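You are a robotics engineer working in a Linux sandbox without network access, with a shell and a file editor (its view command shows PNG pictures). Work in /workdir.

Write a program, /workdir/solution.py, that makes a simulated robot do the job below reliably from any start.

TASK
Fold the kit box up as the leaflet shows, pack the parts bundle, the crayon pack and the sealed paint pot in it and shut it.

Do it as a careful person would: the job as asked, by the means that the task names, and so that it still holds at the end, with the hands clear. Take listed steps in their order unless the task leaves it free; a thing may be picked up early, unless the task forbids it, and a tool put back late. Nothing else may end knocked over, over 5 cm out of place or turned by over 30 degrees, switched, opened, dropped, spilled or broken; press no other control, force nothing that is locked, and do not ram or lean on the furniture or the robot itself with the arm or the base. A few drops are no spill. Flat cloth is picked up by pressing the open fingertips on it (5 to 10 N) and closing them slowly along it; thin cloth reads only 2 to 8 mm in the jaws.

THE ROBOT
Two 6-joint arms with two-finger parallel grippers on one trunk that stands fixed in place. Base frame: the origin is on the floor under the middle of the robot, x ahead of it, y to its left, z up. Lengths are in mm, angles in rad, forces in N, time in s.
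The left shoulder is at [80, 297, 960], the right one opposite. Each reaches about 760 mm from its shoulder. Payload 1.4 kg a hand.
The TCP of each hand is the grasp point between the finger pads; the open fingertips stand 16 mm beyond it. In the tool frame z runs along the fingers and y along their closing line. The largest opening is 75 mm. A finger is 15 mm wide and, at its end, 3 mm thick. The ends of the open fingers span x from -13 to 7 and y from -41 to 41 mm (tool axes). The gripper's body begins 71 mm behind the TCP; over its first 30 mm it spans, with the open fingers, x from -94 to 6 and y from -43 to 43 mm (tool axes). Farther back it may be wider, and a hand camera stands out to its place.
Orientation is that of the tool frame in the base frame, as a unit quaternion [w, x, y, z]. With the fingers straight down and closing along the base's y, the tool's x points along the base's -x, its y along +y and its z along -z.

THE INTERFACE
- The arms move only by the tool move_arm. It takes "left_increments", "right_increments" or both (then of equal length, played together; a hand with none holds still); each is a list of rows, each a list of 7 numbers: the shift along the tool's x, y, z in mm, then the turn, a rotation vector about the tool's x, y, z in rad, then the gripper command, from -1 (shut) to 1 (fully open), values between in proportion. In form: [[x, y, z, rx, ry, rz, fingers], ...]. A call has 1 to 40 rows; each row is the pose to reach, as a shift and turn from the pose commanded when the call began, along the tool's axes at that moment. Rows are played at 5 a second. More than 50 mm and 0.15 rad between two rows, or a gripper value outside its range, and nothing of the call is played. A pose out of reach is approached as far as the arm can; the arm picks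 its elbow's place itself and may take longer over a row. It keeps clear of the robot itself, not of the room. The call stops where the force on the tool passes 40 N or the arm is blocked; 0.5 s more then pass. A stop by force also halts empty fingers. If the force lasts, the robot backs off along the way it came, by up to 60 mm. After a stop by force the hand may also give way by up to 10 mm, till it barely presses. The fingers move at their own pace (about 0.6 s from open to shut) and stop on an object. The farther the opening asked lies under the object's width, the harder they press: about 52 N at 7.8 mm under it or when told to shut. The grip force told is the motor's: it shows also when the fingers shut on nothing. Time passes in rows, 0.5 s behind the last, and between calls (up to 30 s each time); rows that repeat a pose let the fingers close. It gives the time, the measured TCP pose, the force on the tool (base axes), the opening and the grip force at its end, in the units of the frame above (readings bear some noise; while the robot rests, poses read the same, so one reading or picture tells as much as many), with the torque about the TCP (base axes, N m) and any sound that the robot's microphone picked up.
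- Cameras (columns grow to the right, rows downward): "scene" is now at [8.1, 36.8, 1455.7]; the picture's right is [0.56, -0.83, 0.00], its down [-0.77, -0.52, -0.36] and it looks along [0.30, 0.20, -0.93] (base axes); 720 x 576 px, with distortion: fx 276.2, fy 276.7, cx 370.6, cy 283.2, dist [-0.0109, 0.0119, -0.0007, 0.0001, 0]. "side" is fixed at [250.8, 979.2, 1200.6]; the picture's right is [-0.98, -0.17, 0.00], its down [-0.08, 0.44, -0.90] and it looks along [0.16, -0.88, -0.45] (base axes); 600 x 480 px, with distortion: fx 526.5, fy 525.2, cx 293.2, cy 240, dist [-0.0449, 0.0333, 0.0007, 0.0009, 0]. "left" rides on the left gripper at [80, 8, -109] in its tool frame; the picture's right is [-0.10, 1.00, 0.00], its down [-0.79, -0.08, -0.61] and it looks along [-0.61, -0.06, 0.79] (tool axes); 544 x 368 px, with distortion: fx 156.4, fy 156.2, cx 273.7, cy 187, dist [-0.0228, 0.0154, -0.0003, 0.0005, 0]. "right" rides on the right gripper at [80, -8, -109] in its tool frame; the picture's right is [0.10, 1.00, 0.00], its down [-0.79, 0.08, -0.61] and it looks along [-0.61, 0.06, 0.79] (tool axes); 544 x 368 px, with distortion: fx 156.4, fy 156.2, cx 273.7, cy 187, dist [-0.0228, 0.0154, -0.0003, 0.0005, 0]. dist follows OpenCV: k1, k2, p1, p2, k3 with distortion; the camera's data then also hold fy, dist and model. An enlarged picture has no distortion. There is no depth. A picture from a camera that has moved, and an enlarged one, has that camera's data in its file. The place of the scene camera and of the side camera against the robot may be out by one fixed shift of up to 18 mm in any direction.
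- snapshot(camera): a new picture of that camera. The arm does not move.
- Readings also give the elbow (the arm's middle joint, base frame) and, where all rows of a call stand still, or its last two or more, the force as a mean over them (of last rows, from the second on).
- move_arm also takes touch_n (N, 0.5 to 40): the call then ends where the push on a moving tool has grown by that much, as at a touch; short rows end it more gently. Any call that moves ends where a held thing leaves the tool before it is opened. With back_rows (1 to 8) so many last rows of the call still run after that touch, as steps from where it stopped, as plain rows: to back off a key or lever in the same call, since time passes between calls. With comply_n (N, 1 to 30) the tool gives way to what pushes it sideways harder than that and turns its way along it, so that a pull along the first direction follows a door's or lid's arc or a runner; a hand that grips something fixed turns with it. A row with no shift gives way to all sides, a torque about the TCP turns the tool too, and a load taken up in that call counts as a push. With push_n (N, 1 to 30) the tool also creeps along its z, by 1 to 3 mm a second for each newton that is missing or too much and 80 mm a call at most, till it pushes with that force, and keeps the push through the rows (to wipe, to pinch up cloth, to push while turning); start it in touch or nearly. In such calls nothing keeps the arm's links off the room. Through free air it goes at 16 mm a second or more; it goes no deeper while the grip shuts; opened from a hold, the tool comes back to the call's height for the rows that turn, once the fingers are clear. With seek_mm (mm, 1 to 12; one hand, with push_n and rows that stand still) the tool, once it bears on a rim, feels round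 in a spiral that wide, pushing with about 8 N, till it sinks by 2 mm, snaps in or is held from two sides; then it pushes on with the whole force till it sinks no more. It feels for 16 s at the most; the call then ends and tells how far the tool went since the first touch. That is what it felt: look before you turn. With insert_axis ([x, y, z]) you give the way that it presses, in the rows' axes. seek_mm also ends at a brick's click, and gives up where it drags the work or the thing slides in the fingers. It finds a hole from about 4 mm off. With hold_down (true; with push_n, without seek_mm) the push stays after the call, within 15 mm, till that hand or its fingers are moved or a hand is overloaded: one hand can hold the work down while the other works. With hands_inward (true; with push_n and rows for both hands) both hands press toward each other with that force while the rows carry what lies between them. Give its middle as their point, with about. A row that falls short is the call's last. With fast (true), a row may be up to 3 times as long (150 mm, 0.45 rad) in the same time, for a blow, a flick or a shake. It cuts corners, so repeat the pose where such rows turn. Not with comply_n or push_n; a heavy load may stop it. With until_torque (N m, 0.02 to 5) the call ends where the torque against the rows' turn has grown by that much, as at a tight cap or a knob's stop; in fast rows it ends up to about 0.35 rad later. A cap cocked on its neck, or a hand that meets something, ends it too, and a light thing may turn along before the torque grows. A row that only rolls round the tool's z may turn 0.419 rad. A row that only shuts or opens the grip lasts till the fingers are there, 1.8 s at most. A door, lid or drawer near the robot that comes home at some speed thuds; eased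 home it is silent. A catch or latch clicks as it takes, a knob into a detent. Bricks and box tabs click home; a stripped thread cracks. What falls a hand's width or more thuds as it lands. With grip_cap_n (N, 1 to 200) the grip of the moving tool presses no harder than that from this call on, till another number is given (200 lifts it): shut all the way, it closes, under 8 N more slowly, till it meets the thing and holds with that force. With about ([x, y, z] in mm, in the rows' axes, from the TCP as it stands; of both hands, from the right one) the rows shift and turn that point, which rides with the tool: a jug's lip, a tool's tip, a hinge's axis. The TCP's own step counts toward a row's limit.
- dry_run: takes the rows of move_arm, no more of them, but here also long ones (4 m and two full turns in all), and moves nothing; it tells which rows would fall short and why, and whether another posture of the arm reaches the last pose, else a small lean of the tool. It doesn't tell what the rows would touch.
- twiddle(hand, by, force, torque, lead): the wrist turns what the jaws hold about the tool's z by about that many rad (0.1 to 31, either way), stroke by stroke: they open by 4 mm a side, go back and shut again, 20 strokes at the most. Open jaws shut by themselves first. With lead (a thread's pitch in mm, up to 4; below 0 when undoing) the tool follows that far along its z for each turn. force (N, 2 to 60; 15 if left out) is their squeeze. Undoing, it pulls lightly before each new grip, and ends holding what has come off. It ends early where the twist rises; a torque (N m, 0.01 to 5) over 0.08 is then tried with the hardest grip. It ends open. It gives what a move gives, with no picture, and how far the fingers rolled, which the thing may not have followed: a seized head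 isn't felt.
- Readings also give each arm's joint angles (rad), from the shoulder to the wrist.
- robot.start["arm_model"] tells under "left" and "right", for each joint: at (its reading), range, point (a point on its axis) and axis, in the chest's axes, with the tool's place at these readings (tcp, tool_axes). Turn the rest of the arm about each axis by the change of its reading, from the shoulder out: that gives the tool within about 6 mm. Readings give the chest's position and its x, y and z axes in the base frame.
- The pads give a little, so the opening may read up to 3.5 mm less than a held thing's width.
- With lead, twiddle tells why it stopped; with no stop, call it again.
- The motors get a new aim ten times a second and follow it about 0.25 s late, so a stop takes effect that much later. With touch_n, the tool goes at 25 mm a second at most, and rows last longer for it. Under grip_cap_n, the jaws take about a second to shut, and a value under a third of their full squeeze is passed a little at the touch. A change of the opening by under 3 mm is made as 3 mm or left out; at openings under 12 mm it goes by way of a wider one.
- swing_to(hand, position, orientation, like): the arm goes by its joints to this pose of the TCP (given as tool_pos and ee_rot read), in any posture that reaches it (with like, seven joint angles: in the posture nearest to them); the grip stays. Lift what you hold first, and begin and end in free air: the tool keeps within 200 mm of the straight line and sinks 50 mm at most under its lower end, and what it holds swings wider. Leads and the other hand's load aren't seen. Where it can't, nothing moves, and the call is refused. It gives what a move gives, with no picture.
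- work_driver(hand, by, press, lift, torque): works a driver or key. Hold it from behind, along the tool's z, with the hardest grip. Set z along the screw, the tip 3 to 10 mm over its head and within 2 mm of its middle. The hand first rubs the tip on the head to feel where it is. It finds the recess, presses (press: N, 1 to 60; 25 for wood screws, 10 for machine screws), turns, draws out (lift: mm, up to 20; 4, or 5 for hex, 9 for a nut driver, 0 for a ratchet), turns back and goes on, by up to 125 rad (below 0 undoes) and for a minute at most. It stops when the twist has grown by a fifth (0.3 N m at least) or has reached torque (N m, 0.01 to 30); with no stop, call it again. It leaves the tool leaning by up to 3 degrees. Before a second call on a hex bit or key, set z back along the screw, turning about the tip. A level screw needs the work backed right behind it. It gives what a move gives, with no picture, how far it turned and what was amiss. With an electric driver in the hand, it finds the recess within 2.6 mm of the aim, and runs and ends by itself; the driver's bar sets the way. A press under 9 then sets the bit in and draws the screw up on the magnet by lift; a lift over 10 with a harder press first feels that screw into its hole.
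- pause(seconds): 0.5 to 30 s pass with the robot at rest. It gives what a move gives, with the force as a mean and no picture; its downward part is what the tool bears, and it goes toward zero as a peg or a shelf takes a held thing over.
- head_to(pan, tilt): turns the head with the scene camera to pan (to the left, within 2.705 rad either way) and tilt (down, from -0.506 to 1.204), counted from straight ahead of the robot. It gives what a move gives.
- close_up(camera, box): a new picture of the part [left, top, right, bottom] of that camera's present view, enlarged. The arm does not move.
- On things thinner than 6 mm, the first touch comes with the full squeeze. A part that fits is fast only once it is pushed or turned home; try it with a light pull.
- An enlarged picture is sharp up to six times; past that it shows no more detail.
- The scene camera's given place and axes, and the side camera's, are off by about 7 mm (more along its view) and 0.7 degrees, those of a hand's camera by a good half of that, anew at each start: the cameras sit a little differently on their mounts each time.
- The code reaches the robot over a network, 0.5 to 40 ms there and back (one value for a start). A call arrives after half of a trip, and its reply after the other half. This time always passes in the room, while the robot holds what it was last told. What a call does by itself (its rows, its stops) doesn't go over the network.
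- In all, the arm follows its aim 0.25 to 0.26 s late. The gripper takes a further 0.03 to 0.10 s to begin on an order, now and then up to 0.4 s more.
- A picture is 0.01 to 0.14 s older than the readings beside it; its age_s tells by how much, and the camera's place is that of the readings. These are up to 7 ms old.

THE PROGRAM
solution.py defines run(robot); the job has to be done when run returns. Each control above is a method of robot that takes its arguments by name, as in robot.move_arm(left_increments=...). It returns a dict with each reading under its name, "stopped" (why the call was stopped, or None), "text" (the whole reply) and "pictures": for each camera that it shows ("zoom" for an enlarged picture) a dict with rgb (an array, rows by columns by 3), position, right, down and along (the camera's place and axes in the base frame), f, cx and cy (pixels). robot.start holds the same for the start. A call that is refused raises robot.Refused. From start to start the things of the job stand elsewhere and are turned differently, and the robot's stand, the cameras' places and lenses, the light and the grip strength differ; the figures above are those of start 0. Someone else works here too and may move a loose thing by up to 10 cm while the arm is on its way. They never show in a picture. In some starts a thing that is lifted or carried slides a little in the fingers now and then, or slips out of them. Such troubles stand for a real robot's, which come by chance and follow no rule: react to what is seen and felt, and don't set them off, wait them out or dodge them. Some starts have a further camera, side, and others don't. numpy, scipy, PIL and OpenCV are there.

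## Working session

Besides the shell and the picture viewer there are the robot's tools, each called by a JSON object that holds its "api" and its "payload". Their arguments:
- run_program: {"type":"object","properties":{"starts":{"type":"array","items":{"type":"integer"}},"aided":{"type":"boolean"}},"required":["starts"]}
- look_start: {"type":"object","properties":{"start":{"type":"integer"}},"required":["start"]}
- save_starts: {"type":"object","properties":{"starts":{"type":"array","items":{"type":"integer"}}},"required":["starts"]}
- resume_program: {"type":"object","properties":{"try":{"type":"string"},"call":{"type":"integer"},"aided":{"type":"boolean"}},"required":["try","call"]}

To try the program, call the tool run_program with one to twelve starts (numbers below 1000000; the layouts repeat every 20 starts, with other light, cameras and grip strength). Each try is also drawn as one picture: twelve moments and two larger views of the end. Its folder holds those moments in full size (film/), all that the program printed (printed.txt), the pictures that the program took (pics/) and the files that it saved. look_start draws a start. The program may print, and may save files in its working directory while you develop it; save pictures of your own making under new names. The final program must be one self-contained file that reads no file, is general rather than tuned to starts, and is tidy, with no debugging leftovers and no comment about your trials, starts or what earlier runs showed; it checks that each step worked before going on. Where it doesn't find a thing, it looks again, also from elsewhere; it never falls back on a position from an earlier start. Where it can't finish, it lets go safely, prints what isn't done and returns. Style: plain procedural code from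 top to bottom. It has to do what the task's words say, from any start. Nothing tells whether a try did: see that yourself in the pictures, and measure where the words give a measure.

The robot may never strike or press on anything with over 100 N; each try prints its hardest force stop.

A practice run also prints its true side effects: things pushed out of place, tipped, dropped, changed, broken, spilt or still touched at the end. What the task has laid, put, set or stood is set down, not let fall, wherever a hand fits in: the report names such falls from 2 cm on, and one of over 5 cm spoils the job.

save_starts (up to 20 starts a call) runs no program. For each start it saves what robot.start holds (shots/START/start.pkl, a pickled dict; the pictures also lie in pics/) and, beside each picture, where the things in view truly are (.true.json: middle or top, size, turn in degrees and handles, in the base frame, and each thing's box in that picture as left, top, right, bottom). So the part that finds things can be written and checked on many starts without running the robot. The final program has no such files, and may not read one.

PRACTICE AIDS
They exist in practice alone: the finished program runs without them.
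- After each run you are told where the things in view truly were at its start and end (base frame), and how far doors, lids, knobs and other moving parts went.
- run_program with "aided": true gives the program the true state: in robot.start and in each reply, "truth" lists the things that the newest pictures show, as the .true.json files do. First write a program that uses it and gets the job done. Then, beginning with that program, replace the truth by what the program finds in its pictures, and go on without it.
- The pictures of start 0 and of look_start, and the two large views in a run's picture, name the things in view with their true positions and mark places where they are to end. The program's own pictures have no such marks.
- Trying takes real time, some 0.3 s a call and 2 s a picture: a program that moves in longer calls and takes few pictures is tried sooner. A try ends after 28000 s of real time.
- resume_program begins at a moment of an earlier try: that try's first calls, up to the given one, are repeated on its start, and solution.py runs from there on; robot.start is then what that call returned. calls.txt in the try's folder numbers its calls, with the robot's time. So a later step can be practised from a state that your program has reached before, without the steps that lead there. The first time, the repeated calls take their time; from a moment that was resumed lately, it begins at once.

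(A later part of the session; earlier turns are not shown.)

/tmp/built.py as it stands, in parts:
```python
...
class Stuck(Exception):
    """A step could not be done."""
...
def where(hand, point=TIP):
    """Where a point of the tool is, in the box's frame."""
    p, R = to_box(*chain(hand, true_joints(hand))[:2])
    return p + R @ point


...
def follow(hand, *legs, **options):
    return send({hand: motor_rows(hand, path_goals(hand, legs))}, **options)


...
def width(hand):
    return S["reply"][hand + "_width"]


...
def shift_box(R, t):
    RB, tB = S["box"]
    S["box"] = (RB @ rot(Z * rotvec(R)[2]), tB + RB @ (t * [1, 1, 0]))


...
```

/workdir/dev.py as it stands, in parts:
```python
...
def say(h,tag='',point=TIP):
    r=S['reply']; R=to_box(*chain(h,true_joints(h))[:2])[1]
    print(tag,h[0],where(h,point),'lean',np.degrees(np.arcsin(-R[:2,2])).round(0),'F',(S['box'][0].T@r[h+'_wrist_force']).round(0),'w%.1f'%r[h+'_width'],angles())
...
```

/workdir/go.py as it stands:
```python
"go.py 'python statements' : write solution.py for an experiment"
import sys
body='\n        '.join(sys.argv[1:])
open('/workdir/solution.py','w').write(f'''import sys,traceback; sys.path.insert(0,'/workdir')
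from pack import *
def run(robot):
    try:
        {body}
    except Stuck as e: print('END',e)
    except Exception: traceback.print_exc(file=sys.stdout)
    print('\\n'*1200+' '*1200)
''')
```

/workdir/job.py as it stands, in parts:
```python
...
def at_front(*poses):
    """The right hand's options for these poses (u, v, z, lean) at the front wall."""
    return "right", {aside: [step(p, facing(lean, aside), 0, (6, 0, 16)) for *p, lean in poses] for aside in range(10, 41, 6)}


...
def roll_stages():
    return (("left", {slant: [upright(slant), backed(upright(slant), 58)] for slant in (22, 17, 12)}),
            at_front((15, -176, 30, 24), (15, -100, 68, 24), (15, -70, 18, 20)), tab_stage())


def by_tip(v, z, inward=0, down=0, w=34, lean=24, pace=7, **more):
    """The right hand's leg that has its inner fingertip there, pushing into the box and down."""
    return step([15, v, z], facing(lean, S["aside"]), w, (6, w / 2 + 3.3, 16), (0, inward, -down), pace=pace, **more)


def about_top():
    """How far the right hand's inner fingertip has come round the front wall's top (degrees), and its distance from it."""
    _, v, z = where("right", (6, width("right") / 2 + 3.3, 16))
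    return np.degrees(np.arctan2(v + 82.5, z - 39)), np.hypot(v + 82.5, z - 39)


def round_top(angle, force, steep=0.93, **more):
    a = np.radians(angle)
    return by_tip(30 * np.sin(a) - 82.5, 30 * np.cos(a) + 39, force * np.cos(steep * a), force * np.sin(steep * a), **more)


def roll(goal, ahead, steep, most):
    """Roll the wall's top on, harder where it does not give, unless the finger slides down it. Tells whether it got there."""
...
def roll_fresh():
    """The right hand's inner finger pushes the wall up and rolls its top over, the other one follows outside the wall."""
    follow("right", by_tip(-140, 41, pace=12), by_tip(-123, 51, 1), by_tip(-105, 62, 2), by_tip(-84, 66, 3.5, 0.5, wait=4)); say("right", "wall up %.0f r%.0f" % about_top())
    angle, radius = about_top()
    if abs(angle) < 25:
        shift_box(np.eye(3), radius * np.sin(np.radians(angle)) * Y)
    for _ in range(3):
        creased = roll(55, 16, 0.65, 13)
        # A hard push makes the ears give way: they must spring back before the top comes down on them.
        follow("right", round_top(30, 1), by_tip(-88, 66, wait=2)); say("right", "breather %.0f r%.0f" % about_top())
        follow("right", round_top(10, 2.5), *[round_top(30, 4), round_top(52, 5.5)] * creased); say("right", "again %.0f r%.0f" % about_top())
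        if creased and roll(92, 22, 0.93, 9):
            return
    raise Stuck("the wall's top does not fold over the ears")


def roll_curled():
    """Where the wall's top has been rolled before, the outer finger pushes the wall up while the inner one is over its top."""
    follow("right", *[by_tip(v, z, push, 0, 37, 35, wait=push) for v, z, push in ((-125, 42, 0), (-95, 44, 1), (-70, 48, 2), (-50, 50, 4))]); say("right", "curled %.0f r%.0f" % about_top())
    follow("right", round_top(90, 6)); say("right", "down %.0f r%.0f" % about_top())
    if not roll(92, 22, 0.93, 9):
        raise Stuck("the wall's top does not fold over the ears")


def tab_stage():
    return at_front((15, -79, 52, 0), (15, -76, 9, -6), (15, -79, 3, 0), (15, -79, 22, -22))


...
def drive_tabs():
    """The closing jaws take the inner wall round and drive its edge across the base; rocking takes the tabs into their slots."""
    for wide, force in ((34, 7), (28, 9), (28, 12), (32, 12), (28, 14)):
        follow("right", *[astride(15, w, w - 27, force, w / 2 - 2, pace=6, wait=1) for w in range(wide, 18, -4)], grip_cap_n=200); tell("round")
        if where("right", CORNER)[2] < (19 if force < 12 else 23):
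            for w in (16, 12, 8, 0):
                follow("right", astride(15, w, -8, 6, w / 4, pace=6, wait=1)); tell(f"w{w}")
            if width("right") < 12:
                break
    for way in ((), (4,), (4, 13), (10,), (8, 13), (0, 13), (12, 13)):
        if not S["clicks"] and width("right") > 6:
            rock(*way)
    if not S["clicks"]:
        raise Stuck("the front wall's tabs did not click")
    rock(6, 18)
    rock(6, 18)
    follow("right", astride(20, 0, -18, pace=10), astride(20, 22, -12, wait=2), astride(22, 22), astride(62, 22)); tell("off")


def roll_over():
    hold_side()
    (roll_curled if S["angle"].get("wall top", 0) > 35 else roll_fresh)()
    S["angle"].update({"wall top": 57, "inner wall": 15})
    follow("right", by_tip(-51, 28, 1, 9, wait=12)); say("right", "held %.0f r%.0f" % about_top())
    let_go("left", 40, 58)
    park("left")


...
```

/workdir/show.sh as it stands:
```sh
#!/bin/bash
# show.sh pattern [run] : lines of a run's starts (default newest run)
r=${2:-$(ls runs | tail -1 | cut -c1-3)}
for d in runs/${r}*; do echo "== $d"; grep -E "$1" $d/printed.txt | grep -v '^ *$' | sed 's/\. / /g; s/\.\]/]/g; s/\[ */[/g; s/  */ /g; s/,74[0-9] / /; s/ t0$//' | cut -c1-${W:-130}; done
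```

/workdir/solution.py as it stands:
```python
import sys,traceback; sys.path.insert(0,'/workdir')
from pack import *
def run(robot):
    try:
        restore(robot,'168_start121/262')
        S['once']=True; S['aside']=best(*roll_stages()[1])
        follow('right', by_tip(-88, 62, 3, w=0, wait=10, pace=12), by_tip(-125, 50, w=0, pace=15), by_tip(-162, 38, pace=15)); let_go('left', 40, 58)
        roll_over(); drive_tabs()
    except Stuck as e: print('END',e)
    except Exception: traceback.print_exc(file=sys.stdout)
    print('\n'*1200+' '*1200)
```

```bash
cd /workdir; W=140 ./show.sh '.' | tail -n +6 | head -50
```

```text
wall up 5 r28 r [19.9 -100.1 61.9] lean [-40 -19] F [5 -4 -2] w33.9 RFE=90 FW=91 WT=5 IW=3 box 403,204 46 t1
roll 7.0 23 r28 r [21.6 -91.2 60.5] lean [-41 -18] F [-5 -6 -2] w33.6 LFE=102 RFE=102 WT=13 IW=9 box 403,207 47 t1
roll 7.0 32 r26 r [22.3 -89 56.7] lean [-41 -17] F [3 -8 4] w33.6 LFE=110 RFE=110 box 403,207 47
roll 7.0 42 r27 r [22 -84.5 54.9] lean [-41 -17] F [0 -6 3] w33.6 WT=22 IW=11
roll 7.0 50 r26 r [21.4 -82.1 51.5] lean [-41 -17] F [-0 -7 5] w33.6 WT=30
roll 7.0 63 r27 r [21.5 -78.3 46.9] lean [-41 -17] F [0 -6 6] w33.6 WT=45
breather -19 r33 r [22.1 -113.2 66 ] lean [-41 -17] F [-7 1 1] w33.9 LFE=93 RFE=87 FW=73 WT=24 IW=3
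again 59 r35 r [18 -72.3 52.2] lean [-40 -19] F [-0 -4 6] w33.9 RFE=90 FW=91 WT=46 IW=11
roll 7.0 73 r34 r [17.3 -70.3 44 ] lean [-40 -19] F [-1 -2 9] w34.2 WT=58
roll 7.0 75 r33 r [17 -70.6 42.5] lean [-39 -19] F [-7 -1 13] w34.2 
roll 8.3 76 r33 r [17.5 -70.8 41.9] lean [-40 -19] F [0 -1 16] w33.9 
roll 9.0 76 r32 r [17.1 -71.8 41.7] lean [-40 -19] F [-9 -1 16] w33.9 
roll 9.0 76 r32 r [17.1 -71.8 41.7] lean [-40 -19] F [-11 0 16] w33.9 
roll 9.0 76 r32 r [17.1 -71.8 41.7] lean [-40 -19] F [-8 -1 14] w33.9 
roll 9.0 76 r32 r [17.1 -71.8 41.7] lean [-40 -19] F [-9 -0 15] w33.9 
roll 9.0 76 r32 r [17.1 -71.8 41.7] lean [-40 -19] F [-8 -0 16] w33.9 
breather -16 r32 r [23 -111.8 65.5] lean [-41 -18] F [-8 2 0] w33.9 RFE=87 FW=68 WT=37 IW=3
again 62 r43 r [15.8 -64.2 54.1] lean [-39 -20] F [3 -4 6] w33.9 RFE=89 FW=88 WT=44
roll 7.0 69 r38 r [16.8 -66.9 47.9] lean [-39 -19] F [-5 -2 11] w34.5 FW=91 WT=42
roll 8.3 71 r38 r [16.3 -66.9 46.4] lean [-39 -19] F [-9 -2 15] w34.5 
roll 9.0 71 r38 r [16.8 -66.9 46.2] lean [-39 -19] F [-0 -1 17] w34.8 
roll 9.0 70 r38 r [17.3 -67 47 ] lean [-39 -19] F [-1 -2 17] w34.8 
roll 9.0 70 r38 r [16.9 -66.9 46.8] lean [-39 -19] F [-1 -1 16] w34.8 
roll 9.0 71 r38 r [16.7 -66.9 46.3] lean [-39 -19] F [-1 -2 15] w34.8 
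roll 9.0 71 r38 r [16.7 -66.9 46 ] lean [-39 -19] F [-2 -2 16] w34.8 
roll 9.0 71 r37 r [16.8 -68.2 46 ] lean [-39 -19] F [-3 -0 16] w34.8 
breather -9 r33 r [22.5 -107.8 67.2] lean [-41 -18] F [-8 2 1] w33.9 RFE=85 FW=52 WT=32 box 404,207 47
again 61 r37 r [14.9 -69.9 52.1] lean [-39 -20] F [-1 -3 7] w33.9 RFE=89 FW=85 WT=36
roll 7.0 65 r35 r [13.9 -70.8 48.4] lean [-39 -19] F [-6 -4 14] w33.6 
roll 8.3 66 r34 r [14.8 -71.1 47.8] lean [-39 -19] F [-3 -1 16] w33.6 WT=41
roll 9.0 67 r35 r [14.7 -70.5 47.8] lean [-39 -19] F [-3 -3 16] w33.6 
roll 9.0 67 r35 r [14.7 -70.5 47.8] lean [-39 -19] F [-3 -1 16] w33.6 
roll 9.0 66 r35 r [15.1 -70.5 48.1] lean [-39 -19] F [-3 -2 16] w33.6 
roll 9.0 66 r35 r [15.1 -70.5 48.1] lean [-39 -19] F [-3 -2 17] w33.6 
roll 9.0 67 r34 r [14.5 -70.5 47.4] lean [-39 -19] F [-3 -2 16] w33.6 
roll 9.0 67 r34 r [14.6 -71.1 47.4] lean [-39 -19] F [-6 -3 17] w33.6 
END the wall's top does not fold over the ears
```

```bash
cd /workdir && python3 - <<'E'
s=open('job.py').read()
s=s.replace('def by_tip(v, z, inward=0, down=0, w=34, lean=24, pace=7, **more):','def by_tip(v, z, inward=0, down=0, w=45, lean=24, pace=7, **more):')
s=s.replace('return by_tip(30 * np.sin(a) - 82.5, 30 * np.cos(a) + 39,','return by_tip(28 * np.sin(a) - 82.5, 28 * np.cos(a) + 39,')
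s=s.replace('''round_top(30, 1), by_tip(-88, 66, wait=2))''','''round_top(25 * creased, 1.5, wait=3))''')
s=s.replace('''        follow("right", round_top(10, 2.5), *[round_top(30, 4), round_top(52, 5.5)] * creased); say("right", "again %.0f r%.0f" % about_top())
        if creased and roll(92, 22, 0.93, 9):
''','''        if creased and roll(92, 22, 0.93, 9):
''')
s=s.replace('by_tip(-51, 28, 1, 9, wait=12)','by_tip(-51, 28, 1, 9, 34, wait=12)')
s=s.replace('''by_tip(v, z, push, 0, 37, 35, wait=push)''','''by_tip(v, z, push, 0, 37, 35, wait=push)''')
s=s.replace('at_front((15, -176, 30, 24), (15, -100, 68, 24), (15, -70, 18, 20))','at_front((15, -183, 28, 24), (15, -105, 58, 24), (15, -70, 18, 20))')
open('job.py','w').write(s)
E
sed -n 336,362p job.py
```

```text
def roll_fresh():
    """The right hand's inner finger pushes the wall up and rolls its top over, the other one follows outside the wall."""
    follow("right", by_tip(-140, 41, pace=12), by_tip(-123, 51, 1), by_tip(-105, 62, 2), by_tip(-84, 66, 3.5, 0.5, wait=4)); say("right", "wall up %.0f r%.0f" % about_top())
    angle, radius = about_top()
    if abs(angle) < 25:
        shift_box(np.eye(3), radius * np.sin(np.radians(angle)) * Y)
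    for _ in range(3):
        creased = roll(55, 16, 0.65, 13)
        # A hard push makes the ears give way: they must spring back before the top comes down on them.
        follow("right", round_top(25 * creased, 1.5, wait=3)); say("right", "breather %.0f r%.0f" % about_top())
        if creased and roll(92, 22, 0.93, 9):
            return
    raise Stuck("the wall's top does not fold over the ears")


def roll_curled():
    """Where the wall's top has been rolled before, the outer finger pushes the wall up while the inner one is over its top."""
    follow("right", *[by_tip(v, z, push, 0, 37, 35, wait=push) for v, z, push in ((-125, 42, 0), (-95, 44, 1), (-70, 48, 2), (-50, 50, 4))]); say("right", "curled %.0f r%.0f" % about_top())
    follow("right", round_top(90, 6)); say("right", "down %.0f r%.0f" % about_top())
    if not roll(92, 22, 0.93, 9):
        raise Stuck("the wall's top does not fold over the ears")


def tab_stage():
    return at_front((15, -79, 52, 0), (15, -76, 9, -6), (15, -79, 3, 0), (15, -79, 22, -22))
```

{"api": "resume_program", "payload": {"try": "168_start121", "call": 262, "aided": true}}

```text
start 121: the program ran to its end; ended at 580 s after 45 calls; force stops 0; side effects: none; picture: runs/171_start121/film.png
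truly, at the start (base frame, mm): kit box middle [347.0, 184.0, 741.0], turned 37.0 degrees; parts bundle middle [618.0, -119.0, 755.0], turned -119.0 degrees; kit box inside top [346.0, 186.0, 743.0], turned 37.0 degrees; crayon pack middle [549.0, -79.0, 755.0], turned -119.0 degrees; sealed paint pot middle [479.0, -40.0, 759.0], turned -119.0 degrees; kit box left side middle [257.0, 117.0, 741.0], turned to 0.0 degrees (shut 90.0, open 0.0); kit box left front ear middle [318.0, 36.0, 741.0], turned to 0.0 degrees (shut 90.0, open 0.0); kit box left back ear middle [198.0, 197.0, 741.0], turned to 0.0 degrees (shut 90.0, open 0.0); kit box front wall middle [407.0, 104.0, 741.0], turned to -0.0 degrees (shut 90.0, open 0.0); kit box back wall middle [287.0, 265.0, 741.0], turned to -0.0 degrees (shut 90.0, open 0.0); kit box wall top middle [421.0, 86.0, 741.0], turned to 0.0 degrees (shut 90.0, open 0.0); kit box inner wall middle [433.0, 69.0, 741.0], turned to 0.0 degrees (shut 90.0, open 0.0); kit box left lid wing middle [146.0, 281.0, 741.0], turned to 0.0 degrees (shut 90.0, open 0.0); kit box right side middle [438.0, 252.0, 741.0], turned to 0.0 degrees (shut 90.0, open 0.0); kit box lid middle [231.0, 341.0, 741.0], turned to 0.0 degrees (shut 90.0, open 0.0); kit box right front ear middle [498.0, 170.0, 741.0], turned to 0.0 degrees (shut 90.0, open 0.0)
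truly, at the end (base frame, mm): kit box middle [404.0, 219.0, 741.0], turned 47.0 degrees; parts bundle middle [621.0, -122.0, 755.0], turned -120.0 degrees; kit box inside top [403.0, 220.0, 743.0], turned 47.0 degrees; crayon pack middle [552.0, -81.0, 755.0], turned -120.0 degrees; sealed paint pot middle [483.0, -41.0, 759.0], turned -120.0 degrees; kit box wall top middle [462.0, 165.0, 779.0], turned to 89.0 degrees (shut 90.0, open 0.0); kit box front wall middle [464.0, 163.0, 760.0], turned to 89.1 degrees (shut 90.0, open 0.0); kit box inner wall middle [459.0, 168.0, 761.0], turned to 89.9 degrees (shut 90.0, open 0.0); kit box left front ear middle [413.0, 113.0, 760.0], turned to 89.4 degrees (shut 90.0, open 0.0); kit box right front ear middle [510.0, 218.0, 760.0], turned to 89.4 degrees (shut 90.0, open 0.0); kit box left side middle [340.0, 150.0, 760.0], turned to 89.3 degrees (shut 90.0, open 0.0); kit box right side middle [468.0, 288.0, 760.0], turned to 89.3 degrees (shut 90.0, open 0.0); kit box back wall middle [331.0, 287.0, 742.0], turned to 0.0 degrees (shut 90.0, open 0.0); kit box left back ear middle [266.0, 216.0, 760.0], turned to -5.5 degrees (shut 90.0, open 0.0); kit box right back ear middle [400.0, 359.0, 760.0], turned to -15.0 degrees (shut 90.0, open 0.0); box leaflet middle [590.0, 366.0, 873.0], turned -58.0 degrees
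truly, parts that move: kit box left side turns from 90 (shut) to 0 (open) degrees: 0 at the start, 0 to 91.7 on the way, 89.3 at the end; kit box left front ear turns from 90 (shut) to 0 (open) degrees: 0 at the start, 0 to 110.1 on the way, 89.4 at the end; kit box left back ear turns from 90 (shut) to 0 (open) degrees: 0 at the start, -6.7 to 0 on the way, -5.5 at the end; kit box front wall turns from 90 (shut) to 0 (open) degrees: -0 at the start, -0 to 91.8 on the way, 89.1 at the end; kit box back wall turns from 90 (shut) to 0 (open) degrees: -0 at the start, -2.1 to 5.8 on the way, 0 at the end; kit box wall top turns from 90 (shut) to 0 (open) degrees: 0 at the start, 0 to 98.3 on the way, 89 at the end; kit box inner wall turns from 90 (shut) to 0 (open) degrees: 0 at the start, 0 to 107.9 on the way, 89.9 at the end; kit box left lid wing turns from 90 (shut) to 0 (open) degrees: 0 at the start, 0 to 0.3 on the way, 0.3 at the end
87.3] v-75.4 drop2.96
tab off g0 w22.6 [ 16.  -81.3  64.3] Fz-2 [89.1, 89.0, 89.9] v-74.1 drop2.24
```

```bash
cd /workdir; W=140 ./show.sh '.' | tail -n +6 | head -50
```

```text
wall up 3 r27 r [19 -105.9 59.2] lean [-40 -19] F [4 -4 -2] w44.4 RFE=90 FW=91 WT=5 IW=3 box 404,205 46 t1
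roll 7.0 23 r27 r [19.9 -96.8 57.1] lean [-40 -19] F [7 -7 -1] w44.1 LFE=104 RFE=104 WT=13 IW=9 box 404,205 46 t1
roll 7.0 32 r24 r [21.1 -94.3 53 ] lean [-40 -18] F [5 -8 1] w44.1 LFE=110 RFE=110 WT=17 IW=11 box 404,206 46
roll 7.0 42 r24 r [20.5 -91.3 50.1] lean [-40 -18] F [-1 -6 4] w44.4 WT=24
roll 7.0 48 r25 r [20.6 -89.3 48.9] lean [-40 -18] F [-3 -7 5] w44.4 WT=30
roll 8.3 69 r27 r [20.7 -81.9 42.3] lean [-40 -18] F [1 -6 6] w44.4 WT=51
breather 25 r31 r [22.4 -94.3 60.7] lean [-41 -18] F [0 0 -2] w44.7 LFE=93 RFE=89 FW=89 WT=32 IW=4
roll 7.0 64 r33 r [16.1 -78.1 46.3] lean [-39 -19] F [2 -4 6] w44.7 RFE=91 FW=91 WT=51 IW=10
roll 7.0 102 r33 r [14.1 -75.8 24.9] lean [-39 -19] F [-3 -1 6] w44.9 WT=88
held 119 r36 r [12.4 -71.2 16.5] lean [-38 -18] F [-4 -1 9] w34.2 RS=90 WT=98 IW=21
off l [-92.6 70 65.8] lean [1 17] F [-2 -2 -3] w40.0 LFE=91
 ! stopped in row 13 (right hand): the held thing left the tool; the commanded []
 ! stopped in row 5 (right hand): the held thing left the tool; the commanded []
tab round g12 w23.5 [2.4 -69.8 -0.1] Fz7 [90.6, 88.9, 67.8] v-60.0 drop-0.00
tab w16 g12 w17.4 [3.7 -70.8 1.5] Fz4 [90.8, 71.9, 96.1] v-67.3 drop-0.01
 ! stopped in row 2 (right hand): the held thing left the tool; the commanded []
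tab w12 g52 w9.6 [4.3 -70.7 1.4] Fz7 [90.7, 72.7, 107.7] v-75.3 drop0.54
tab w8 g18 w9.9 [4.4 -70.7 1.3] Fz5 [90.7, 73.4, 106.9] v-75.3 drop0.62
tab w0 g52 w9.3 [4.5 -70.7 1 ] Fz6 [90.7, 72.9, 107.4] v-75.3 drop0.56
tab in g52 w11.0 [7 -65.8 13.1] Fz13 [90.8, 75.4, 105.1] v-75.3 drop0.86
tab out g52 w8.4 [4.1 -79.5 4.9] Fz-2 [89.8, 72.4, 107.9] v-75.3 drop0.38
tab in g52 w10.7 [7.5 -66.9 14.2] Fz15 [90.8, 77.5, 103.1] v-75.3 drop1.10
tab regrip g4 w13.6 [18.4 -76.6 25.6] Fz0 [87.8, 67.8, 94.2] v-63.9 drop-2.14
tab out g52 w9.0 [17.8 -77.1 24.9] Fz-0 [89.4, 70.5, 105.5] v-72.6 drop0.12
 SOUND ['heard: click, click']
tab in g52 w11.3 [13.4 -71.8 20.7] Fz13 [90.7, 81.4, 99.3] v-75.3 drop1.53
tab regrip g0 w18.3 [16.9 -79.4 23.8] Fz-2 [89.3, 79.2, 99.5] v-74.1 drop1.12
tab out g52 w8.7 [16.3 -79.5 23.1] Fz0 [89.4, 83.5, 97.2] v-75.3 drop1.61
tab in g52 w12.2 [10.4 -73.6 16.3] Fz13 [90.7, 90.0, 90.9] v-75.4 drop2.54
tab regrip g0 w18.3 [16.1 -79.7 22.3] Fz-2 [89.2, 86.3, 92.6] v-74.1 drop1.93
tab out g52 w9.0 [16 -79.2 22.3] Fz-0 [89.3, 90.9, 89.9] v-75.3 drop2.46
tab in g52 w12.5 [10.7 -74.4 16.5] Fz12 [90.7, 93.6, 87.3] v-75.4 drop2.96
tab off g0 w22.6 [16 -81.3 64.3] Fz-2 [89.1, 89.0, 89.9] v-74.1 drop2.24
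```

```bash
cd /workdir && python3 - <<'E'
s=open('job.py').read()
s=s.replace('by_tip(-51, 28, 1, 9, 34, wait=12)','by_tip(-54, 28, 1, 8, 34, wait=12)')
s=s.replace('((34, 7), (28, 9), (28, 12), (32, 12), (28, 14))','((34, 5), (28, 8), (28, 12), (32, 12), (28, 14))')
s=s.replace('S["angle"].update({"wall top": 57, "inner wall": 15})','S["angle"].update({"wall top": 57, "inner wall": 25})')
open('job.py','w').write(s)
E
python3 go.py "restore(robot,'168_start121/314')" "S['once']=True; S['angle'].update({'wall top':57,'inner wall':25}); S['failures']=1; back_off(); find_again()" "fold_front()"; cp solution.py /tmp/s_curl.py
```

```text
(no output)
```

{"api": "resume_program", "payload": {"try": "168_start121", "call": 314, "aided": true}}

```text
start 121: the program ran to its end; ended at 693 s after 46 calls; force stops 1, the hardest at 40 N; side effects: kit box front is still touched; kit box roll is still touched; kit box inner is still touched; picture: runs/172_start121/film.png
truly, at the start (base frame, mm): kit box middle [347.0, 184.0, 741.0], turned 37.0 degrees; parts bundle middle [618.0, -119.0, 755.0], turned -119.0 degrees; kit box inside top [346.0, 186.0, 743.0], turned 37.0 degrees; crayon pack middle [549.0, -79.0, 755.0], turned -119.0 degrees; sealed paint pot middle [479.0, -40.0, 759.0], turned -119.0 degrees; kit box left side middle [257.0, 117.0, 741.0], turned to 0.0 degrees (shut 90.0, open 0.0); kit box left front ear middle [318.0, 36.0, 741.0], turned to 0.0 degrees (shut 90.0, open 0.0); kit box left back ear middle [198.0, 197.0, 741.0], turned to 0.0 degrees (shut 90.0, open 0.0); kit box front wall middle [407.0, 104.0, 741.0], turned to -0.0 degrees (shut 90.0, open 0.0); kit box back wall middle [287.0, 265.0, 741.0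], turned to -0.0 degrees (shut 90.0, open 0.0); kit box wall top middle [421.0, 86.0, 741.0], turned to 0.0 degrees (shut 90.0, open 0.0); kit box inner wall middle [433.0, 69.0, 741.0], turned to 0.0 degrees (shut 90.0, open 0.0); kit box left lid wing middle [146.0, 281.0, 741.0], turned to 0.0 degrees (shut 90.0, open 0.0); kit box right side middle [438.0, 252.0, 741.0], turned to 0.0 degrees (shut 90.0, open 0.0); kit box lid middle [231.0, 341.0, 741.0], turned to 0.0 degrees (shut 90.0, open 0.0); kit box right front ear middle [498.0, 170.0, 741.0], turned to 0.0 degrees (shut 90.0, open 0.0)
truly, at the end (base frame, mm): kit box middle [400.0, 226.0, 742.0], turned 41.0 degrees; parts bundle middle [621.0, -122.0, 755.0], turned -120.0 degrees; kit box inside top [399.0, 228.0, 743.0], turned 41.0 degrees; crayon pack middle [552.0, -81.0, 755.0], turned -120.0 degrees; sealed paint pot middle [483.0, -41.0, 759.0], turned -120.0 degrees; kit box wall top middle [447.0, 173.0, 780.0], turned to 5.4 degrees (shut 90.0, open 0.0); kit box front wall middle [451.0, 169.0, 759.0], turned to 105.7 degrees (shut 90.0, open 0.0); kit box inner wall middle [442.0, 179.0, 800.0], turned to -0.4 degrees (shut 90.0, open 0.0); kit box left front ear middle [370.0, 123.0, 763.0], turned to 152.3 degrees (shut 90.0, open 0.0); kit box right front ear middle [507.0, 243.0, 762.0], turned to 152.7 degrees (shut 90.0, open 0.0); kit box left side middle [324.0, 160.0, 759.0], turned to 67.4 degrees (shut 90.0, open 0.0); kit box right side middle [477.0, 293.0, 759.0], turned to 67.7 degrees (shut 90.0, open 0.0); kit box back wall middle [335.0, 302.0, 742.0], turned to 0.0 degrees (shut 90.0, open 0.0); kit box left back ear middle [257.0, 234.0, 757.0], turned to -6.6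 degrees (shut 90.0, open 0.0); kit box right back ear middle [416.0, 371.0, 756.0], turned to -15.0 degrees (shut 90.0, open 0.0); box leaflet middle [590.0, 366.0, 873.0], turned -58.0 degrees
truly, parts that move: kit box left side turns from 90 (shut) to 0 (open) degrees: 0 at the start, 0 to 92.6 on the way, 67.4 at the end; kit box left front ear turns from 90 (shut) to 0 (open) degrees: 0 at the start, 0 to 152.3 on the way, 152.3 at the end; kit box left back ear turns from 90 (shut) to 0 (open) degrees: 0 at the start, -6.7 to 0 on the way, -6.6 at the end; kit box front wall turns from 90 (shut) to 0 (open) degrees: -0 at the start, -0 to 105.7 on the way, 105.7 at the end; kit box back wall turns from 90 (shut) to 0 (open) degrees: -0 at the start, -0.3 to 2 on the way, 0 at the end; kit box wall top turns from 90 (shut) to 0 (open) degrees: 0 at the start, 0 to 98.3 on the way, 5.4 at the end; kit box inner wall turns from 90 (shut) to 0 (open) degrees: 0 at the start, -0.4 to 63.9 on the way, -0.4 at the end; kit box left lid wing turns from 90 (shut) to 0 (open) degrees: 0 at the start, 0 to 0.3 on the way, 0.3 at the end
1.5 -66.4  17.6] Fz11 [105.7, 5.4, -0.4] v-55.8 drop-74.34
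END the front wall's tabs did not click
```

```bash
cd /workdir; W=140 ./show.sh '.' | head -50
```

```text
== runs/172_start121
 again [9.3 66.4 1.9] 81 -2.23772314998169
 place [349 260 44] -0.18 -> [390 210 40] [26 61 41 92]
 look327 l [51] [2 8] -0.5 err [-5 12] 
pinch l [92 1.6 17.5] lean [0 15] F [-2 2 2] w2.0 LS=84 LFE=82 RFE=85 FW=44 WT=57 IW=34 box 356,262 44
carried l [92.6 0.8 19.5] lean [0 15] F [-4 6 -1] w2.0 box 401,205 40 t1
off l [94 10.4 64.2] lean [0 15] F [-2 -1 -4] w34.2 RS=87 box 401,205 40
 look337 l [7] [-4 -4] -0.7 err [-9 7] 
pinch l [-95.9 53.2 10.2] lean [-8 17] F [-1 2 0] w2.0 LS=82
upright l [-94.5 52.8 9.3] lean [1 17] F [-3 5 11] w2.0 LS=91 LFE=87 box 402,205 40
curled 65 r35 r [22.5 -70.6 44.5] lean [-35 -28] F [7 -4 -1] w37.4 LFE=90 RFE=90 FW=89 box 402,207 41
down 119 r27 r [4.1 -84.5 19.3] lean [-31 -18] F [-6 -1 1] w45.2 RFE=85 FW=50 box 402,206 40
held 159 r31 r [3.7 -92.7 5.4] lean [-31 -16] F [-2 -4 10] w36.0 FW=33 WT=52 IW=64
off l [-93.6 70.9 66.2] lean [1 17] F [-2 -1 -3] w40.0 LS=84 box 402,206 40
KEEP rolled call 345 t 655.8 LS=84 RS=86 LFE=90 RFE=85 FW=33 WT=51 IW=64 LBE=-7 RBE=-15 box 402,207 40
 ! stopped in row 12 (right hand): the held thing left the tool; the commanded []
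tab round g13 w21.5 [0.7 -71.8 3.9] Fz5 [58.7, 43.1, 29.4] v-74.8 drop-63.37
tab w16 g14 w17.4 [0.6 -71.5 8.1] Fz8 [64.5, 33.5, 28.3] v-74.4 drop-67.32
tab w12 g26 w14.5 [1.6 -72.6 11 ] Fz9 [68.1, 29.9, 22.8] v-75.3 drop-70.35
 ! stopped in row 2 (right hand): the held thing left the tool; the commanded []
tab w8 g18 w7.8 [8.5 -69.2 16.5] Fz8 [79.3, 17.3, 11.4] v-76.1 drop-76.13
tab w0 g17 w7.8 [8.5 -69.2 17.4] Fz8 [79.3, 17.3, 11.4] v-76.1 drop-76.13
tab in g18 w8.1 [6.7 -64.4 16 ] Fz11 [91.2, 18.3, 10.8] v-59.6 drop-72.89
tab out g12 w6.7 [8.5 -75.1 18 ] Fz1 [71.9, 13.1, 9.9] v-90.4 drop-76.95
tab in g17 w7.8 [5.8 -68.7 15.7] Fz11 [91.7, 18.7, 9.5] v-59.4 drop-72.98
tab regrip g0 w12.8 [14.1 -79.3 19.6] Fz-2 [53.2, 32.0, 18.7] v-95.4 drop-70.21
tab out g8 w5.5 [17.3 -78.5 25.5] Fz-1 [73.8, 11.5, 6.4] v-91.3 drop-77.51
tab in g52 w2.6 [11.5 -66.4 17.6] Fz11 [105.7, 5.4, -0.4] v-55.8 drop-74.34
END the front wall's tabs did not click
```

```bash
cd /workdir && python3 - <<'E'
s=open('job.py').read()
a=s.index('def roll_curled('); b=s.index('def tab_stage(')
s=s[:a]+'''def roll_curled():
    """Where the wall's top has been rolled before, the outer finger pushes the wall up while the inner one is over its top."""
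    follow("right", *[by_tip(v, z, push, 0, 31, 35, wait=push) for v, z, push in ((-125, 40, 0), (-95, 42, 1), (-70, 45, 2), (-54, 46, 5))]); say("right", "curled %.0f r%.0f" % about_top())
    shift_box(np.eye(3), np.clip(where("right", (6, -width("right") / 2, 16))[1] + 83, -12, 12) * Y)
    follow("right", by_tip(-53, 30, 4, 7, 29, wait=2)); say("right", "down %.0f r%.0f" % about_top())


'''+s[b:]
s=s.replace('''say("right", "held %.0f r%.0f" % about_top())
''','''say("right", "held %.0f r%.0f" % about_top())
    if not 85 < about_top()[0] < 140:
        raise Stuck("the wall's top did not come down")
''')
open('job.py','w').write(s)
E
cp /tmp/s_curl.py solution.py
```

```text
(no output)
```

{"api": "resume_program", "payload": {"try": "168_start121", "call": 314, "aided": true}}

```text
start 121: the program ran to its end; ended at 720 s after 61 calls; force stops 0; side effects: none; picture: runs/173_start121/film.png
truly, at the start (base frame, mm): kit box middle [347.0, 184.0, 741.0], turned 37.0 degrees; parts bundle middle [618.0, -119.0, 755.0], turned -119.0 degrees; kit box inside top [346.0, 186.0, 743.0], turned 37.0 degrees; crayon pack middle [549.0, -79.0, 755.0], turned -119.0 degrees; sealed paint pot middle [479.0, -40.0, 759.0], turned -119.0 degrees; kit box left side middle [257.0, 117.0, 741.0], turned to 0.0 degrees (shut 90.0, open 0.0); kit box left front ear middle [318.0, 36.0, 741.0], turned to 0.0 degrees (shut 90.0, open 0.0); kit box left back ear middle [198.0, 197.0, 741.0], turned to 0.0 degrees (shut 90.0, open 0.0); kit box front wall middle [407.0, 104.0, 741.0], turned to -0.0 degrees (shut 90.0, open 0.0); kit box back wall middle [287.0, 265.0, 741.0], turned to -0.0 degrees (shut 90.0, open 0.0); kit box wall top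 middle [421.0, 86.0, 741.0], turned to 0.0 degrees (shut 90.0, open 0.0); kit box inner wall middle [433.0, 69.0, 741.0], turned to 0.0 degrees (shut 90.0, open 0.0); kit box left lid wing middle [146.0, 281.0, 741.0], turned to 0.0 degrees (shut 90.0, open 0.0); kit box right side middle [438.0, 252.0, 741.0], turned to 0.0 degrees (shut 90.0, open 0.0); kit box lid middle [231.0, 341.0, 741.0], turned to 0.0 degrees (shut 90.0, open 0.0); kit box right front ear middle [498.0, 170.0, 741.0], turned to 0.0 degrees (shut 90.0, open 0.0)
truly, at the end (base frame, mm): kit box middle [406.0, 225.0, 742.0], turned 41.0 degrees; parts bundle middle [621.0, -122.0, 755.0], turned -120.0 degrees; kit box inside top [405.0, 226.0, 743.0], turned 41.0 degrees; crayon pack middle [552.0, -81.0, 755.0], turned -120.0 degrees; sealed paint pot middle [483.0, -41.0, 759.0], turned -120.0 degrees; kit box lid flap middle [219.0, 441.0, 742.0], turned to 1.0 degrees (shut 90.0, open 0.0); kit box lid middle [278.0, 373.0, 741.0], turned to 0.0 degrees (shut 90.0, open 0.0); kit box right lid wing middle [354.0, 442.0, 742.0], turned to 1.2 degrees (shut 90.0, open 0.0); kit box left lid wing middle [198.0, 307.0, 742.0], turned to 0.3 degrees (shut 90.0, open 0.0); kit box right back ear middle [416.0, 365.0, 760.0], turned to -14.1 degrees (shut 90.0, open 0.0); kit box back wall middle [340.0, 301.0, 742.0], turned to -0.0 degrees (shut 90.0, open 0.0); kit box left back ear middle [268.0, 237.0, 760.0], turned to -6.0 degrees (shut 90.0, open 0.0)
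truly, parts that move: kit box left side turns from 90 (shut) to 0 (open) degrees: 0 at the start, 0 to 91.2 on the way, 89.4 at the end; kit box left front ear turns from 90 (shut) to 0 (open) degrees: 0 at the start, 0 to 91.8 on the way, 89.4 at the end; kit box left back ear turns from 90 (shut) to 0 (open) degrees: 0 at the start, -6.6 to 0 on the way, -6 at the end; kit box front wall turns from 90 (shut) to 0 (open) degrees: -0 at the start, -0 to 90.8 on the way, 89.2 at the end; kit box back wall turns from 90 (shut) to 0 (open) degrees: -0 at the start, -1.9 to 6.4 on the way, -0 at the end; kit box wall top turns from 90 (shut) to 0 (open) degrees: 0 at the start, 0 to 93.7 on the way, 90.4 at the end; kit box inner wall turns from 90 (shut) to 0 (open) degrees: 0 at the start, 0 to 111 on the way, 88.5 at the end; kit box left lid wing turns from 90 (shut) to 0 (open) degrees: 0 at the start, 0 to 0.3 on the way, 0.3 at the end
.9  64.7] Fz-3 [89.2, 90.4, 88.5] v-74.1 drop2.41
  again [15.1  3.5 -0.3] 130 0.12778472867048257
```

```bash
cd /workdir; W=140 ./show.sh '.' | tail -n +10 | head -50; python3 go.py "restore(robot,'168_start120/377')" "S['once']=True; attempt(pack)"; cp solution.py /tmp/s_pack.py
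```

```text
upright l [-95.4 53.4 9 ] lean [1 17] F [-4 4 11] w2.0 LS=91 LFE=87
curled 65 r34 r [22.6 -69.4 45.2] lean [-35 -29] F [4 -5 -2] w31.3 LFE=90 RFE=92 FW=91 box 399,209 41
down 102 r30 r [20.9 -70.7 28.8] lean [-34 -19] F [-1 -3 6] w28.4 WT=74 IW=39 box 399,209 41
held 136 r38 r [12.7 -76 6.9] lean [-32 -19] F [6 0 6] w33.6 RS=89 RFE=89 FW=87 WT=90 IW=53 box 399,209 40
off l [-94 68.7 66 ] lean [1 17] F [-1 -1 -4] w40.0 LS=89
KEEP rolled call 345 t 656.7 LS=89 RS=89 LFE=89 RFE=89 FW=87 WT=90 IW=52 LBE=-7 RBE=-15 box 399,208 40
 ! stopped in row 19 (right hand): the held thing left the tool; the commanded []
 ! stopped in row 4 (right hand): the held thing left the tool; the commanded []
tab round g10 w20.3 [4.6 -65 5.1] Fz3 [89.8, 81.5, 80.6] v-63.4 drop-0.01
 ! stopped in row 3 (right hand): the held thing left the tool; the commanded []
tab w16 g10 w16.5 [7 -67.4 2.8] Fz4 [90.7, 70.3, 100.0] v-68.9 drop0.00
 ! stopped in row 2 (right hand): the held thing left the tool; the commanded []
tab w12 g9 w11.9 [8 -68.9 2.4] Fz4 [90.7, 68.5, 109.4] v-73.9 drop0.08
tab w8 g23 w10.1 [8.6 -68.3 3.3] Fz3 [90.7, 69.7, 110.4] v-75.3 drop0.20
tab w0 g45 w9.3 [8.7 -68.6 4.9] Fz3 [90.7, 69.1, 111.0] v-75.3 drop0.13
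tab in g52 w11.0 [11.2 -61 15.8] Fz12 [90.8, 74.8, 105.6] v-75.3 drop0.79
tab out g42 w8.7 [4.2 -81.3 6.6] Fz-2 [89.8, 72.0, 108.3] v-75.3 drop0.34
tab in g52 w10.7 [11.6 -66.6 17 ] Fz12 [90.8, 78.2, 102.4] v-75.3 drop1.18
tab regrip g0 w12.8 [16.7 -78.5 23.3] Fz-2 [89.3, 79.4, 99.3] v-74.1 drop1.14
 SOUND ['heard: click, click']
tab out g52 w8.7 [15.7 -79.1 22.6] Fz0 [89.4, 82.0, 98.6] v-75.3 drop1.43
tab in g52 w12.5 [13.2 -73.4 16.6] Fz12 [90.7, 90.2, 90.7] v-75.4 drop2.56
tab regrip g0 w18.3 [16 -78.4 22.9] Fz-2 [89.2, 86.8, 92.1] v-74.1 drop1.99
tab out g52 w9.0 [16.2 -79.4 22.4] Fz0 [89.3, 90.3, 90.4] v-75.3 drop2.39
tab in g52 w12.5 [13.4 -73.2 17.3] Fz10 [90.7, 93.6, 87.3] v-75.4 drop2.96
tab regrip g0 w18.3 [15.5 -80 22 ] Fz-0 [89.1, 87.9, 91.0] v-74.1 drop2.11
tab out g52 w9.0 [15.6 -79.4 21.8] Fz-0 [89.3, 91.5, 89.3] v-75.3 drop2.53
tab in g52 w12.5 [12.7 -74.5 16.2] Fz12 [90.7, 93.7, 87.2] v-75.4 drop2.97
tab off g0 w22.6 [15.5 -80.9 64.7] Fz-3 [89.2, 90.4, 88.5] v-74.1 drop2.41
 again [15.1 3.5 -0.3] 130 0.12778472867048257
```

{"api": "resume_program", "payload": {"try": "168_start120", "call": 377, "aided": true}}

```text
start 120: the program ran to its end; ended at 1119 s after 180 calls; force stops 0; side effects: none; picture: runs/174_start120/film.png
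truly, at the start (base frame, mm): kit box middle [360.0, 256.0, 741.0], turned 23.0 degrees; parts bundle middle [610.0, 120.0, 755.0], turned 31.0 degrees; kit box inside top [359.0, 257.0, 743.0], turned 23.0 degrees; crayon pack middle [652.0, 51.0, 755.0], turned 31.0 degrees; sealed paint pot middle [693.0, -17.0, 759.0], turned 31.0 degrees; kit box back wall middle [321.0, 348.0, 741.0], turned to -0.0 degrees (shut 90.0, open 0.0); kit box left back ear middle [218.0, 304.0, 741.0], turned to 0.0 degrees (shut 90.0, open 0.0); kit box right back ear middle [425.0, 391.0, 741.0], turned to 0.0 degrees (shut 90.0, open 0.0); kit box lid middle [284.0, 436.0, 741.0], turned to 0.0 degrees (shut 90.0, open 0.0); kit box left side middle [256.0, 212.0, 741.0], turned to 0.0 degrees (shut 90.0, open 0.0); kit box right side middle [464.0, 299.0, 741.0], turned to 0.0 degrees (shut 90.0, open 0.0); kit box left lid wing middle [188.0, 398.0, 741.0], turned to 0.0 degrees (shut 90.0, open 0.0); kit box right lid wing middle [378.0, 478.0, 741.0], turned to 0.0 degrees (shut 90.0, open 0.0); kit box front wall middle [398.0, 163.0, 741.0], turned to -0.0 degrees (shut 90.0, open 0.0); kit box wall top middle [407.0, 143.0, 741.0], turned to 0.0 degrees (shut 90.0, open 0.0); kit box left front ear middle [295.0, 119.0, 741.0], turned to 0.0 degrees (shut 90.0, open 0.0)
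truly, at the end (base frame, mm): kit box middle [387.0, 150.0, 741.0], turned 25.0 degrees; parts bundle middle [598.0, 126.0, 755.0], turned 32.0 degrees; kit box inside top [386.0, 152.0, 743.0], turned 25.0 degrees; crayon pack middle [429.0, 134.0, 751.0], turned 27.0 degrees; sealed paint pot middle [360.0, 140.0, 755.0], turned 32.0 degrees; kit box right front ear middle [484.0, 108.0, 760.0], turned to 89.5 degrees (shut 90.0, open 0.0); kit box right side middle [472.0, 189.0, 760.0], turned to 90.2 degrees (shut 90.0, open 0.0); goods board middle [660.0, 48.0, 743.0], turned 30.0 degrees; kit box wall top middle [420.0, 79.0, 779.0], turned to 86.2 degrees (shut 90.0, open 0.0); kit box front wall middle [421.0, 76.0, 760.0], turned to 89.2 degrees (shut 90.0, open 0.0); kit box inner wall middle [418.0, 82.0, 761.0], turned to 92.7 degrees (shut 90.0, open 0.0); kit box right back ear middle [422.0, 249.0, 760.0], turned to 97.3 degrees (shut 90.0, open 0.0); kit box left front ear middle [355.0, 49.0, 760.0], turned to 89.5 degrees (shut 90.0, open 0.0); box leaflet middle [679.0, 361.0, 873.0], turned -49.0 degrees; kit box back wall middle [346.0, 240.0, 749.0], turned to 22.5 degrees (shut 90.0, open 0.0); kit box right lid wing middle [402.0, 331.0, 824.0], turned to 92.9 degrees (shut 90.0, open 0.0)
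truly, parts that move: kit box back wall turns from 90 (shut) to 0 (open) degrees: -0 at the start, -2.1 to 91.1 on the way, 22.5 at the end; kit box left back ear turns from 90 (shut) to 0 (open) degrees: 0 at the start, -19.4 to 162.8 on the way, 94.9 at the end; kit box right back ear turns from 90 (shut) to 0 (open) degrees: 0 at the start, -47.8 to 168.5 on the way, 97.3 at the end; kit box lid turns from 90 (shut) to 0 (open) degrees: 0 at the start, -0.4 to 55.3 on the way, 25.9 at the end; kit box left side turns from 90 (shut) to 0 (open) degrees: 0 at the start, 0 to 144.4 on the way, 90.8 at the end; kit box right side turns from 90 (shut) to 0 (open) degrees: 0 at the start, 0 to 153.1 on the way, 90.2 at the end; kit box left lid wing turns from 90 (shut) to 0 (open) degrees: 0 at the start, -0.2 to 158.7 on the way, 93.2 at the end; kit box right lid wing turns from 90 (shut) to 0 (open) degrees: 0 at the start, 0 to 160.5 on the way, 92.9 at the end
3 LBE=95 RBE=97 BW=22 LID=26 LW=93 RW=93 FL=62 box 387,150 25
END not all the goods are in the box
```

```bash
cd /workdir; W=140 ./show.sh '.' | grep -v 'scene box\|KEEP\|place' | head -80
```

```text
== runs/174_start120
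 good380 parts bundle [207 -125 6] 0.80 true [198 -127 15] 5
 good380 crayon pack [214 -205 6] 0.88 true [203 -207 15] 5
 good380 paint pot [220 -284 0] 0.80 true [211 -287 19] 5
 plan crayon pack [214.2 -204.8 6 ] [32 -33] None
 pulls {'left': (np.float64(109.28932188134524), array([-68 , 73.3, 0 ])), 'right': (np.float64(114.60095002604531), array([-79.7, -7.2, 0 ]
 good384 crayon pack [209 -209 6] 0.84 true [203 -207 15] 5
hooked r [257.8 -204.7 17.5] lean [-60 -4] F [-8 -1 5] w0.0 
drawn r [179.6 -212.2 18.9] lean [-61 -4] F [6 0 -2] w0.0 
 good396 parts bundle [207 -125 6] 0.81 true [198 -127 15] 5
 good396 crayon pack [131 -218 3] 0.74 true [123 -219 13] 5
 good396 paint pot [220 -284 0] 0.79 true [211 -287 19] 5
 plan crayon pack [131.2 -217.8 3 ] [32 -33] ('right', np.float64(183.0), 31)
 good400 crayon pack [124 -223 3] 0.87 true [123 -219 13] 5
down r [112.3 -222.9 5.1] lean [-28 -1] F [0 -0 2] w63.5 
grip r [110.6 -223.9 5.1] lean [-28 -1] F [-13 -1 2] w39.0 
over r [18.2 -32.7 56.5] lean [-28 -0] F [-6 -5 -1] w39.0 
 look408 r [29] [-0 -0] 0.5 err [-2 -11] 
set r [17.8 -32.6 9.4] lean [-28 -0] F [-4 -1 5] w39.0 
off r [19.1 -31.7 57.1] lean [-28 -0] F [-1 -1 -2] w49.0 
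 good418 parts bundle [207 -126 6] 0.80 true [198 -127 15] 5
 good418 crayon pack [37 -33 3] 0.82 true [31 -32 11] 2
 good418 paint pot [219 -285 0] 0.79 true [211 -287 19] 5
 plan paint pot [219 -285.3 0 ] [-42 -1] None
 pulls {'right': (np.float64(125.53609649849727), array([-100 , 3.1, 0 ]))}
 good422 paint pot [212 -292 0] 0.82 true [211 -287 19] 5
hooked r [241.7 -293.4 23.4] lean [-54 2] F [-7 -0 4] w0.0 
drawn r [140.7 -289.8 18.3] lean [-53 2] F [6 -0 -2] w0.0 
 good432 parts bundle [207 -126 6] 0.80 true [198 -127 15] 5
 good432 crayon pack [37 -33 3] 0.82 true [31 -32 11] 2
 good432 paint pot [116 -284 0] 0.78 true [113 -289 12] 5
 plan paint pot [116 -284.3 0 ] [-42 -1] ('right', np.float64(178.03516297750696), 31)
 good436 paint pot [103 -289 0] 0.68 true [113 -289 12] 5
down r [98.8 -288.4 3.7] lean [-25 1] F [-10 1 2] w62.0 
grip r [97.7 -288.2 3.3] lean [-25 1] F [-7 0 1] w35.0 
over r [-47 0.1 54.4] lean [-25 -0] F [-4 -3 1] w35.0 
 look444 r [18] [4 2] 0.2 err [2 -9] 
set r [-45.7 0.4 9.5] lean [-25 -0] F [-3 -1 6] w34.8 
off r [-46.1 -2 54 ] lean [-25 -0] F [0 -1 -3] w46.8 
 good454 parts bundle [201 -128 6] 0.80 true [198 -127 15] 5
 good454 crayon pack [32 -34 3] 0.79 true [31 -32 11] 2
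 good454 paint pot [-29 2 0] 0.69 true [-29 2 15] 7
 plan parts bundle [201.1 -128.4 6 ] [38 31] None
 pulls {'left': (np.float64(23.39745962155613), array([-21.9, 20.5, 0 ])), 'right': (np.float64(74.60095002604533), array([-39.3, -7.7, 0 ])
 good458 parts bundle [208 -133 9] 0.72 true [198 -127 15] 5
hooked l [242.4 -168.6 25.4] lean [-25 24] F [-4 2 4] w0.0 
drawn l [225.5 -150 28 ] lean [-25 24] F [6 -5 -1] w0.0 
 good471 parts bundle [185 -112 6] 0.80 true [181 -111 15] 7
 good471 crayon pack [32 -34 3] 0.79 true [31 -32 11] 2
 good471 paint pot [-29 2 0] 0.69 true [-29 2 15] 7
 plan parts bundle [185.1 -112.4 6 ] [38 31] ('left', np.float64(186.0), 31)
 good475 parts bundle [198 -115 15] 0.75 true [181 -111 15] 7
FAIL the parts bundle is out of reach
 good484 parts bundle [185 -112 6] 0.79 true [181 -111 15] 7
 good484 crayon pack [32 -34 3] 0.79 true [31 -32 11] 2
 good484 paint pot [-29 2 0] 0.70 true [-29 2 15] 7
 plan parts bundle [185.1 -112.4 6 ] [38 31] ('left', np.float64(186.0), 31)
 good488 parts bundle [199 -114 15] 0.74 true [181 -111 15] 7
FAIL the parts bundle is out of reach
 good497 parts bundle [185 -112 6] 0.80 true [181 -111 15] 7
 good497 crayon pack [32 -34 3] 0.79 true [31 -32 11] 2
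 good497 paint pot [-29 2 0] 0.69 true [-29 2 15] 7
 plan parts bundle [185.1 -112.4 6 ] [38 31] ('left', np.float64(186.0), 31)
 good501 parts bundle [199 -115 15] 0.74 true [181 -111 15] 7
FAIL the parts bundle is out of reach
 good510 parts bundle [186 -112 6] 0.80 true [181 -111 15] 7
 good510 crayon pack [32 -34 3] 0.79 true [31 -32 11] 2
 good510 paint pot [-29 2 0] 0.70 true [-29 2 15] 7
 plan parts bundle [186.1 -112.4 6 ] [38 31] ('left', np.float64(186.0), 31)
 good514 parts bundle [200 -115 15] 0.75 true [181 -111 15] 7
FAIL the parts bundle is out of reach
 good523 parts bundle [185 -112 6] 0.80 true [181 -111 15] 7
 good523 crayon pack [32 -34 3] 0.79 true [31 -32 11] 2
 good523 paint pot [-29 2 0] 0.69 true [-29 2 15] 7
 plan parts bundle [185.1 -112.4 6 ] [38 31] ('left', np.float64(186.0), 31)
 good527 parts bundle [200 -115 15] 0.75 true [181 -111 15] 7
FAIL the parts bundle is out of reach
 good536 parts bundle [185 -112 6] 0.80 true [181 -111 15] 7
 good536 crayon pack [32 -34 3] 0.79 true [31 -32 11] 2
 good536 paint pot [-29 2 0] 0.69 true [-29 2 15] 7
```

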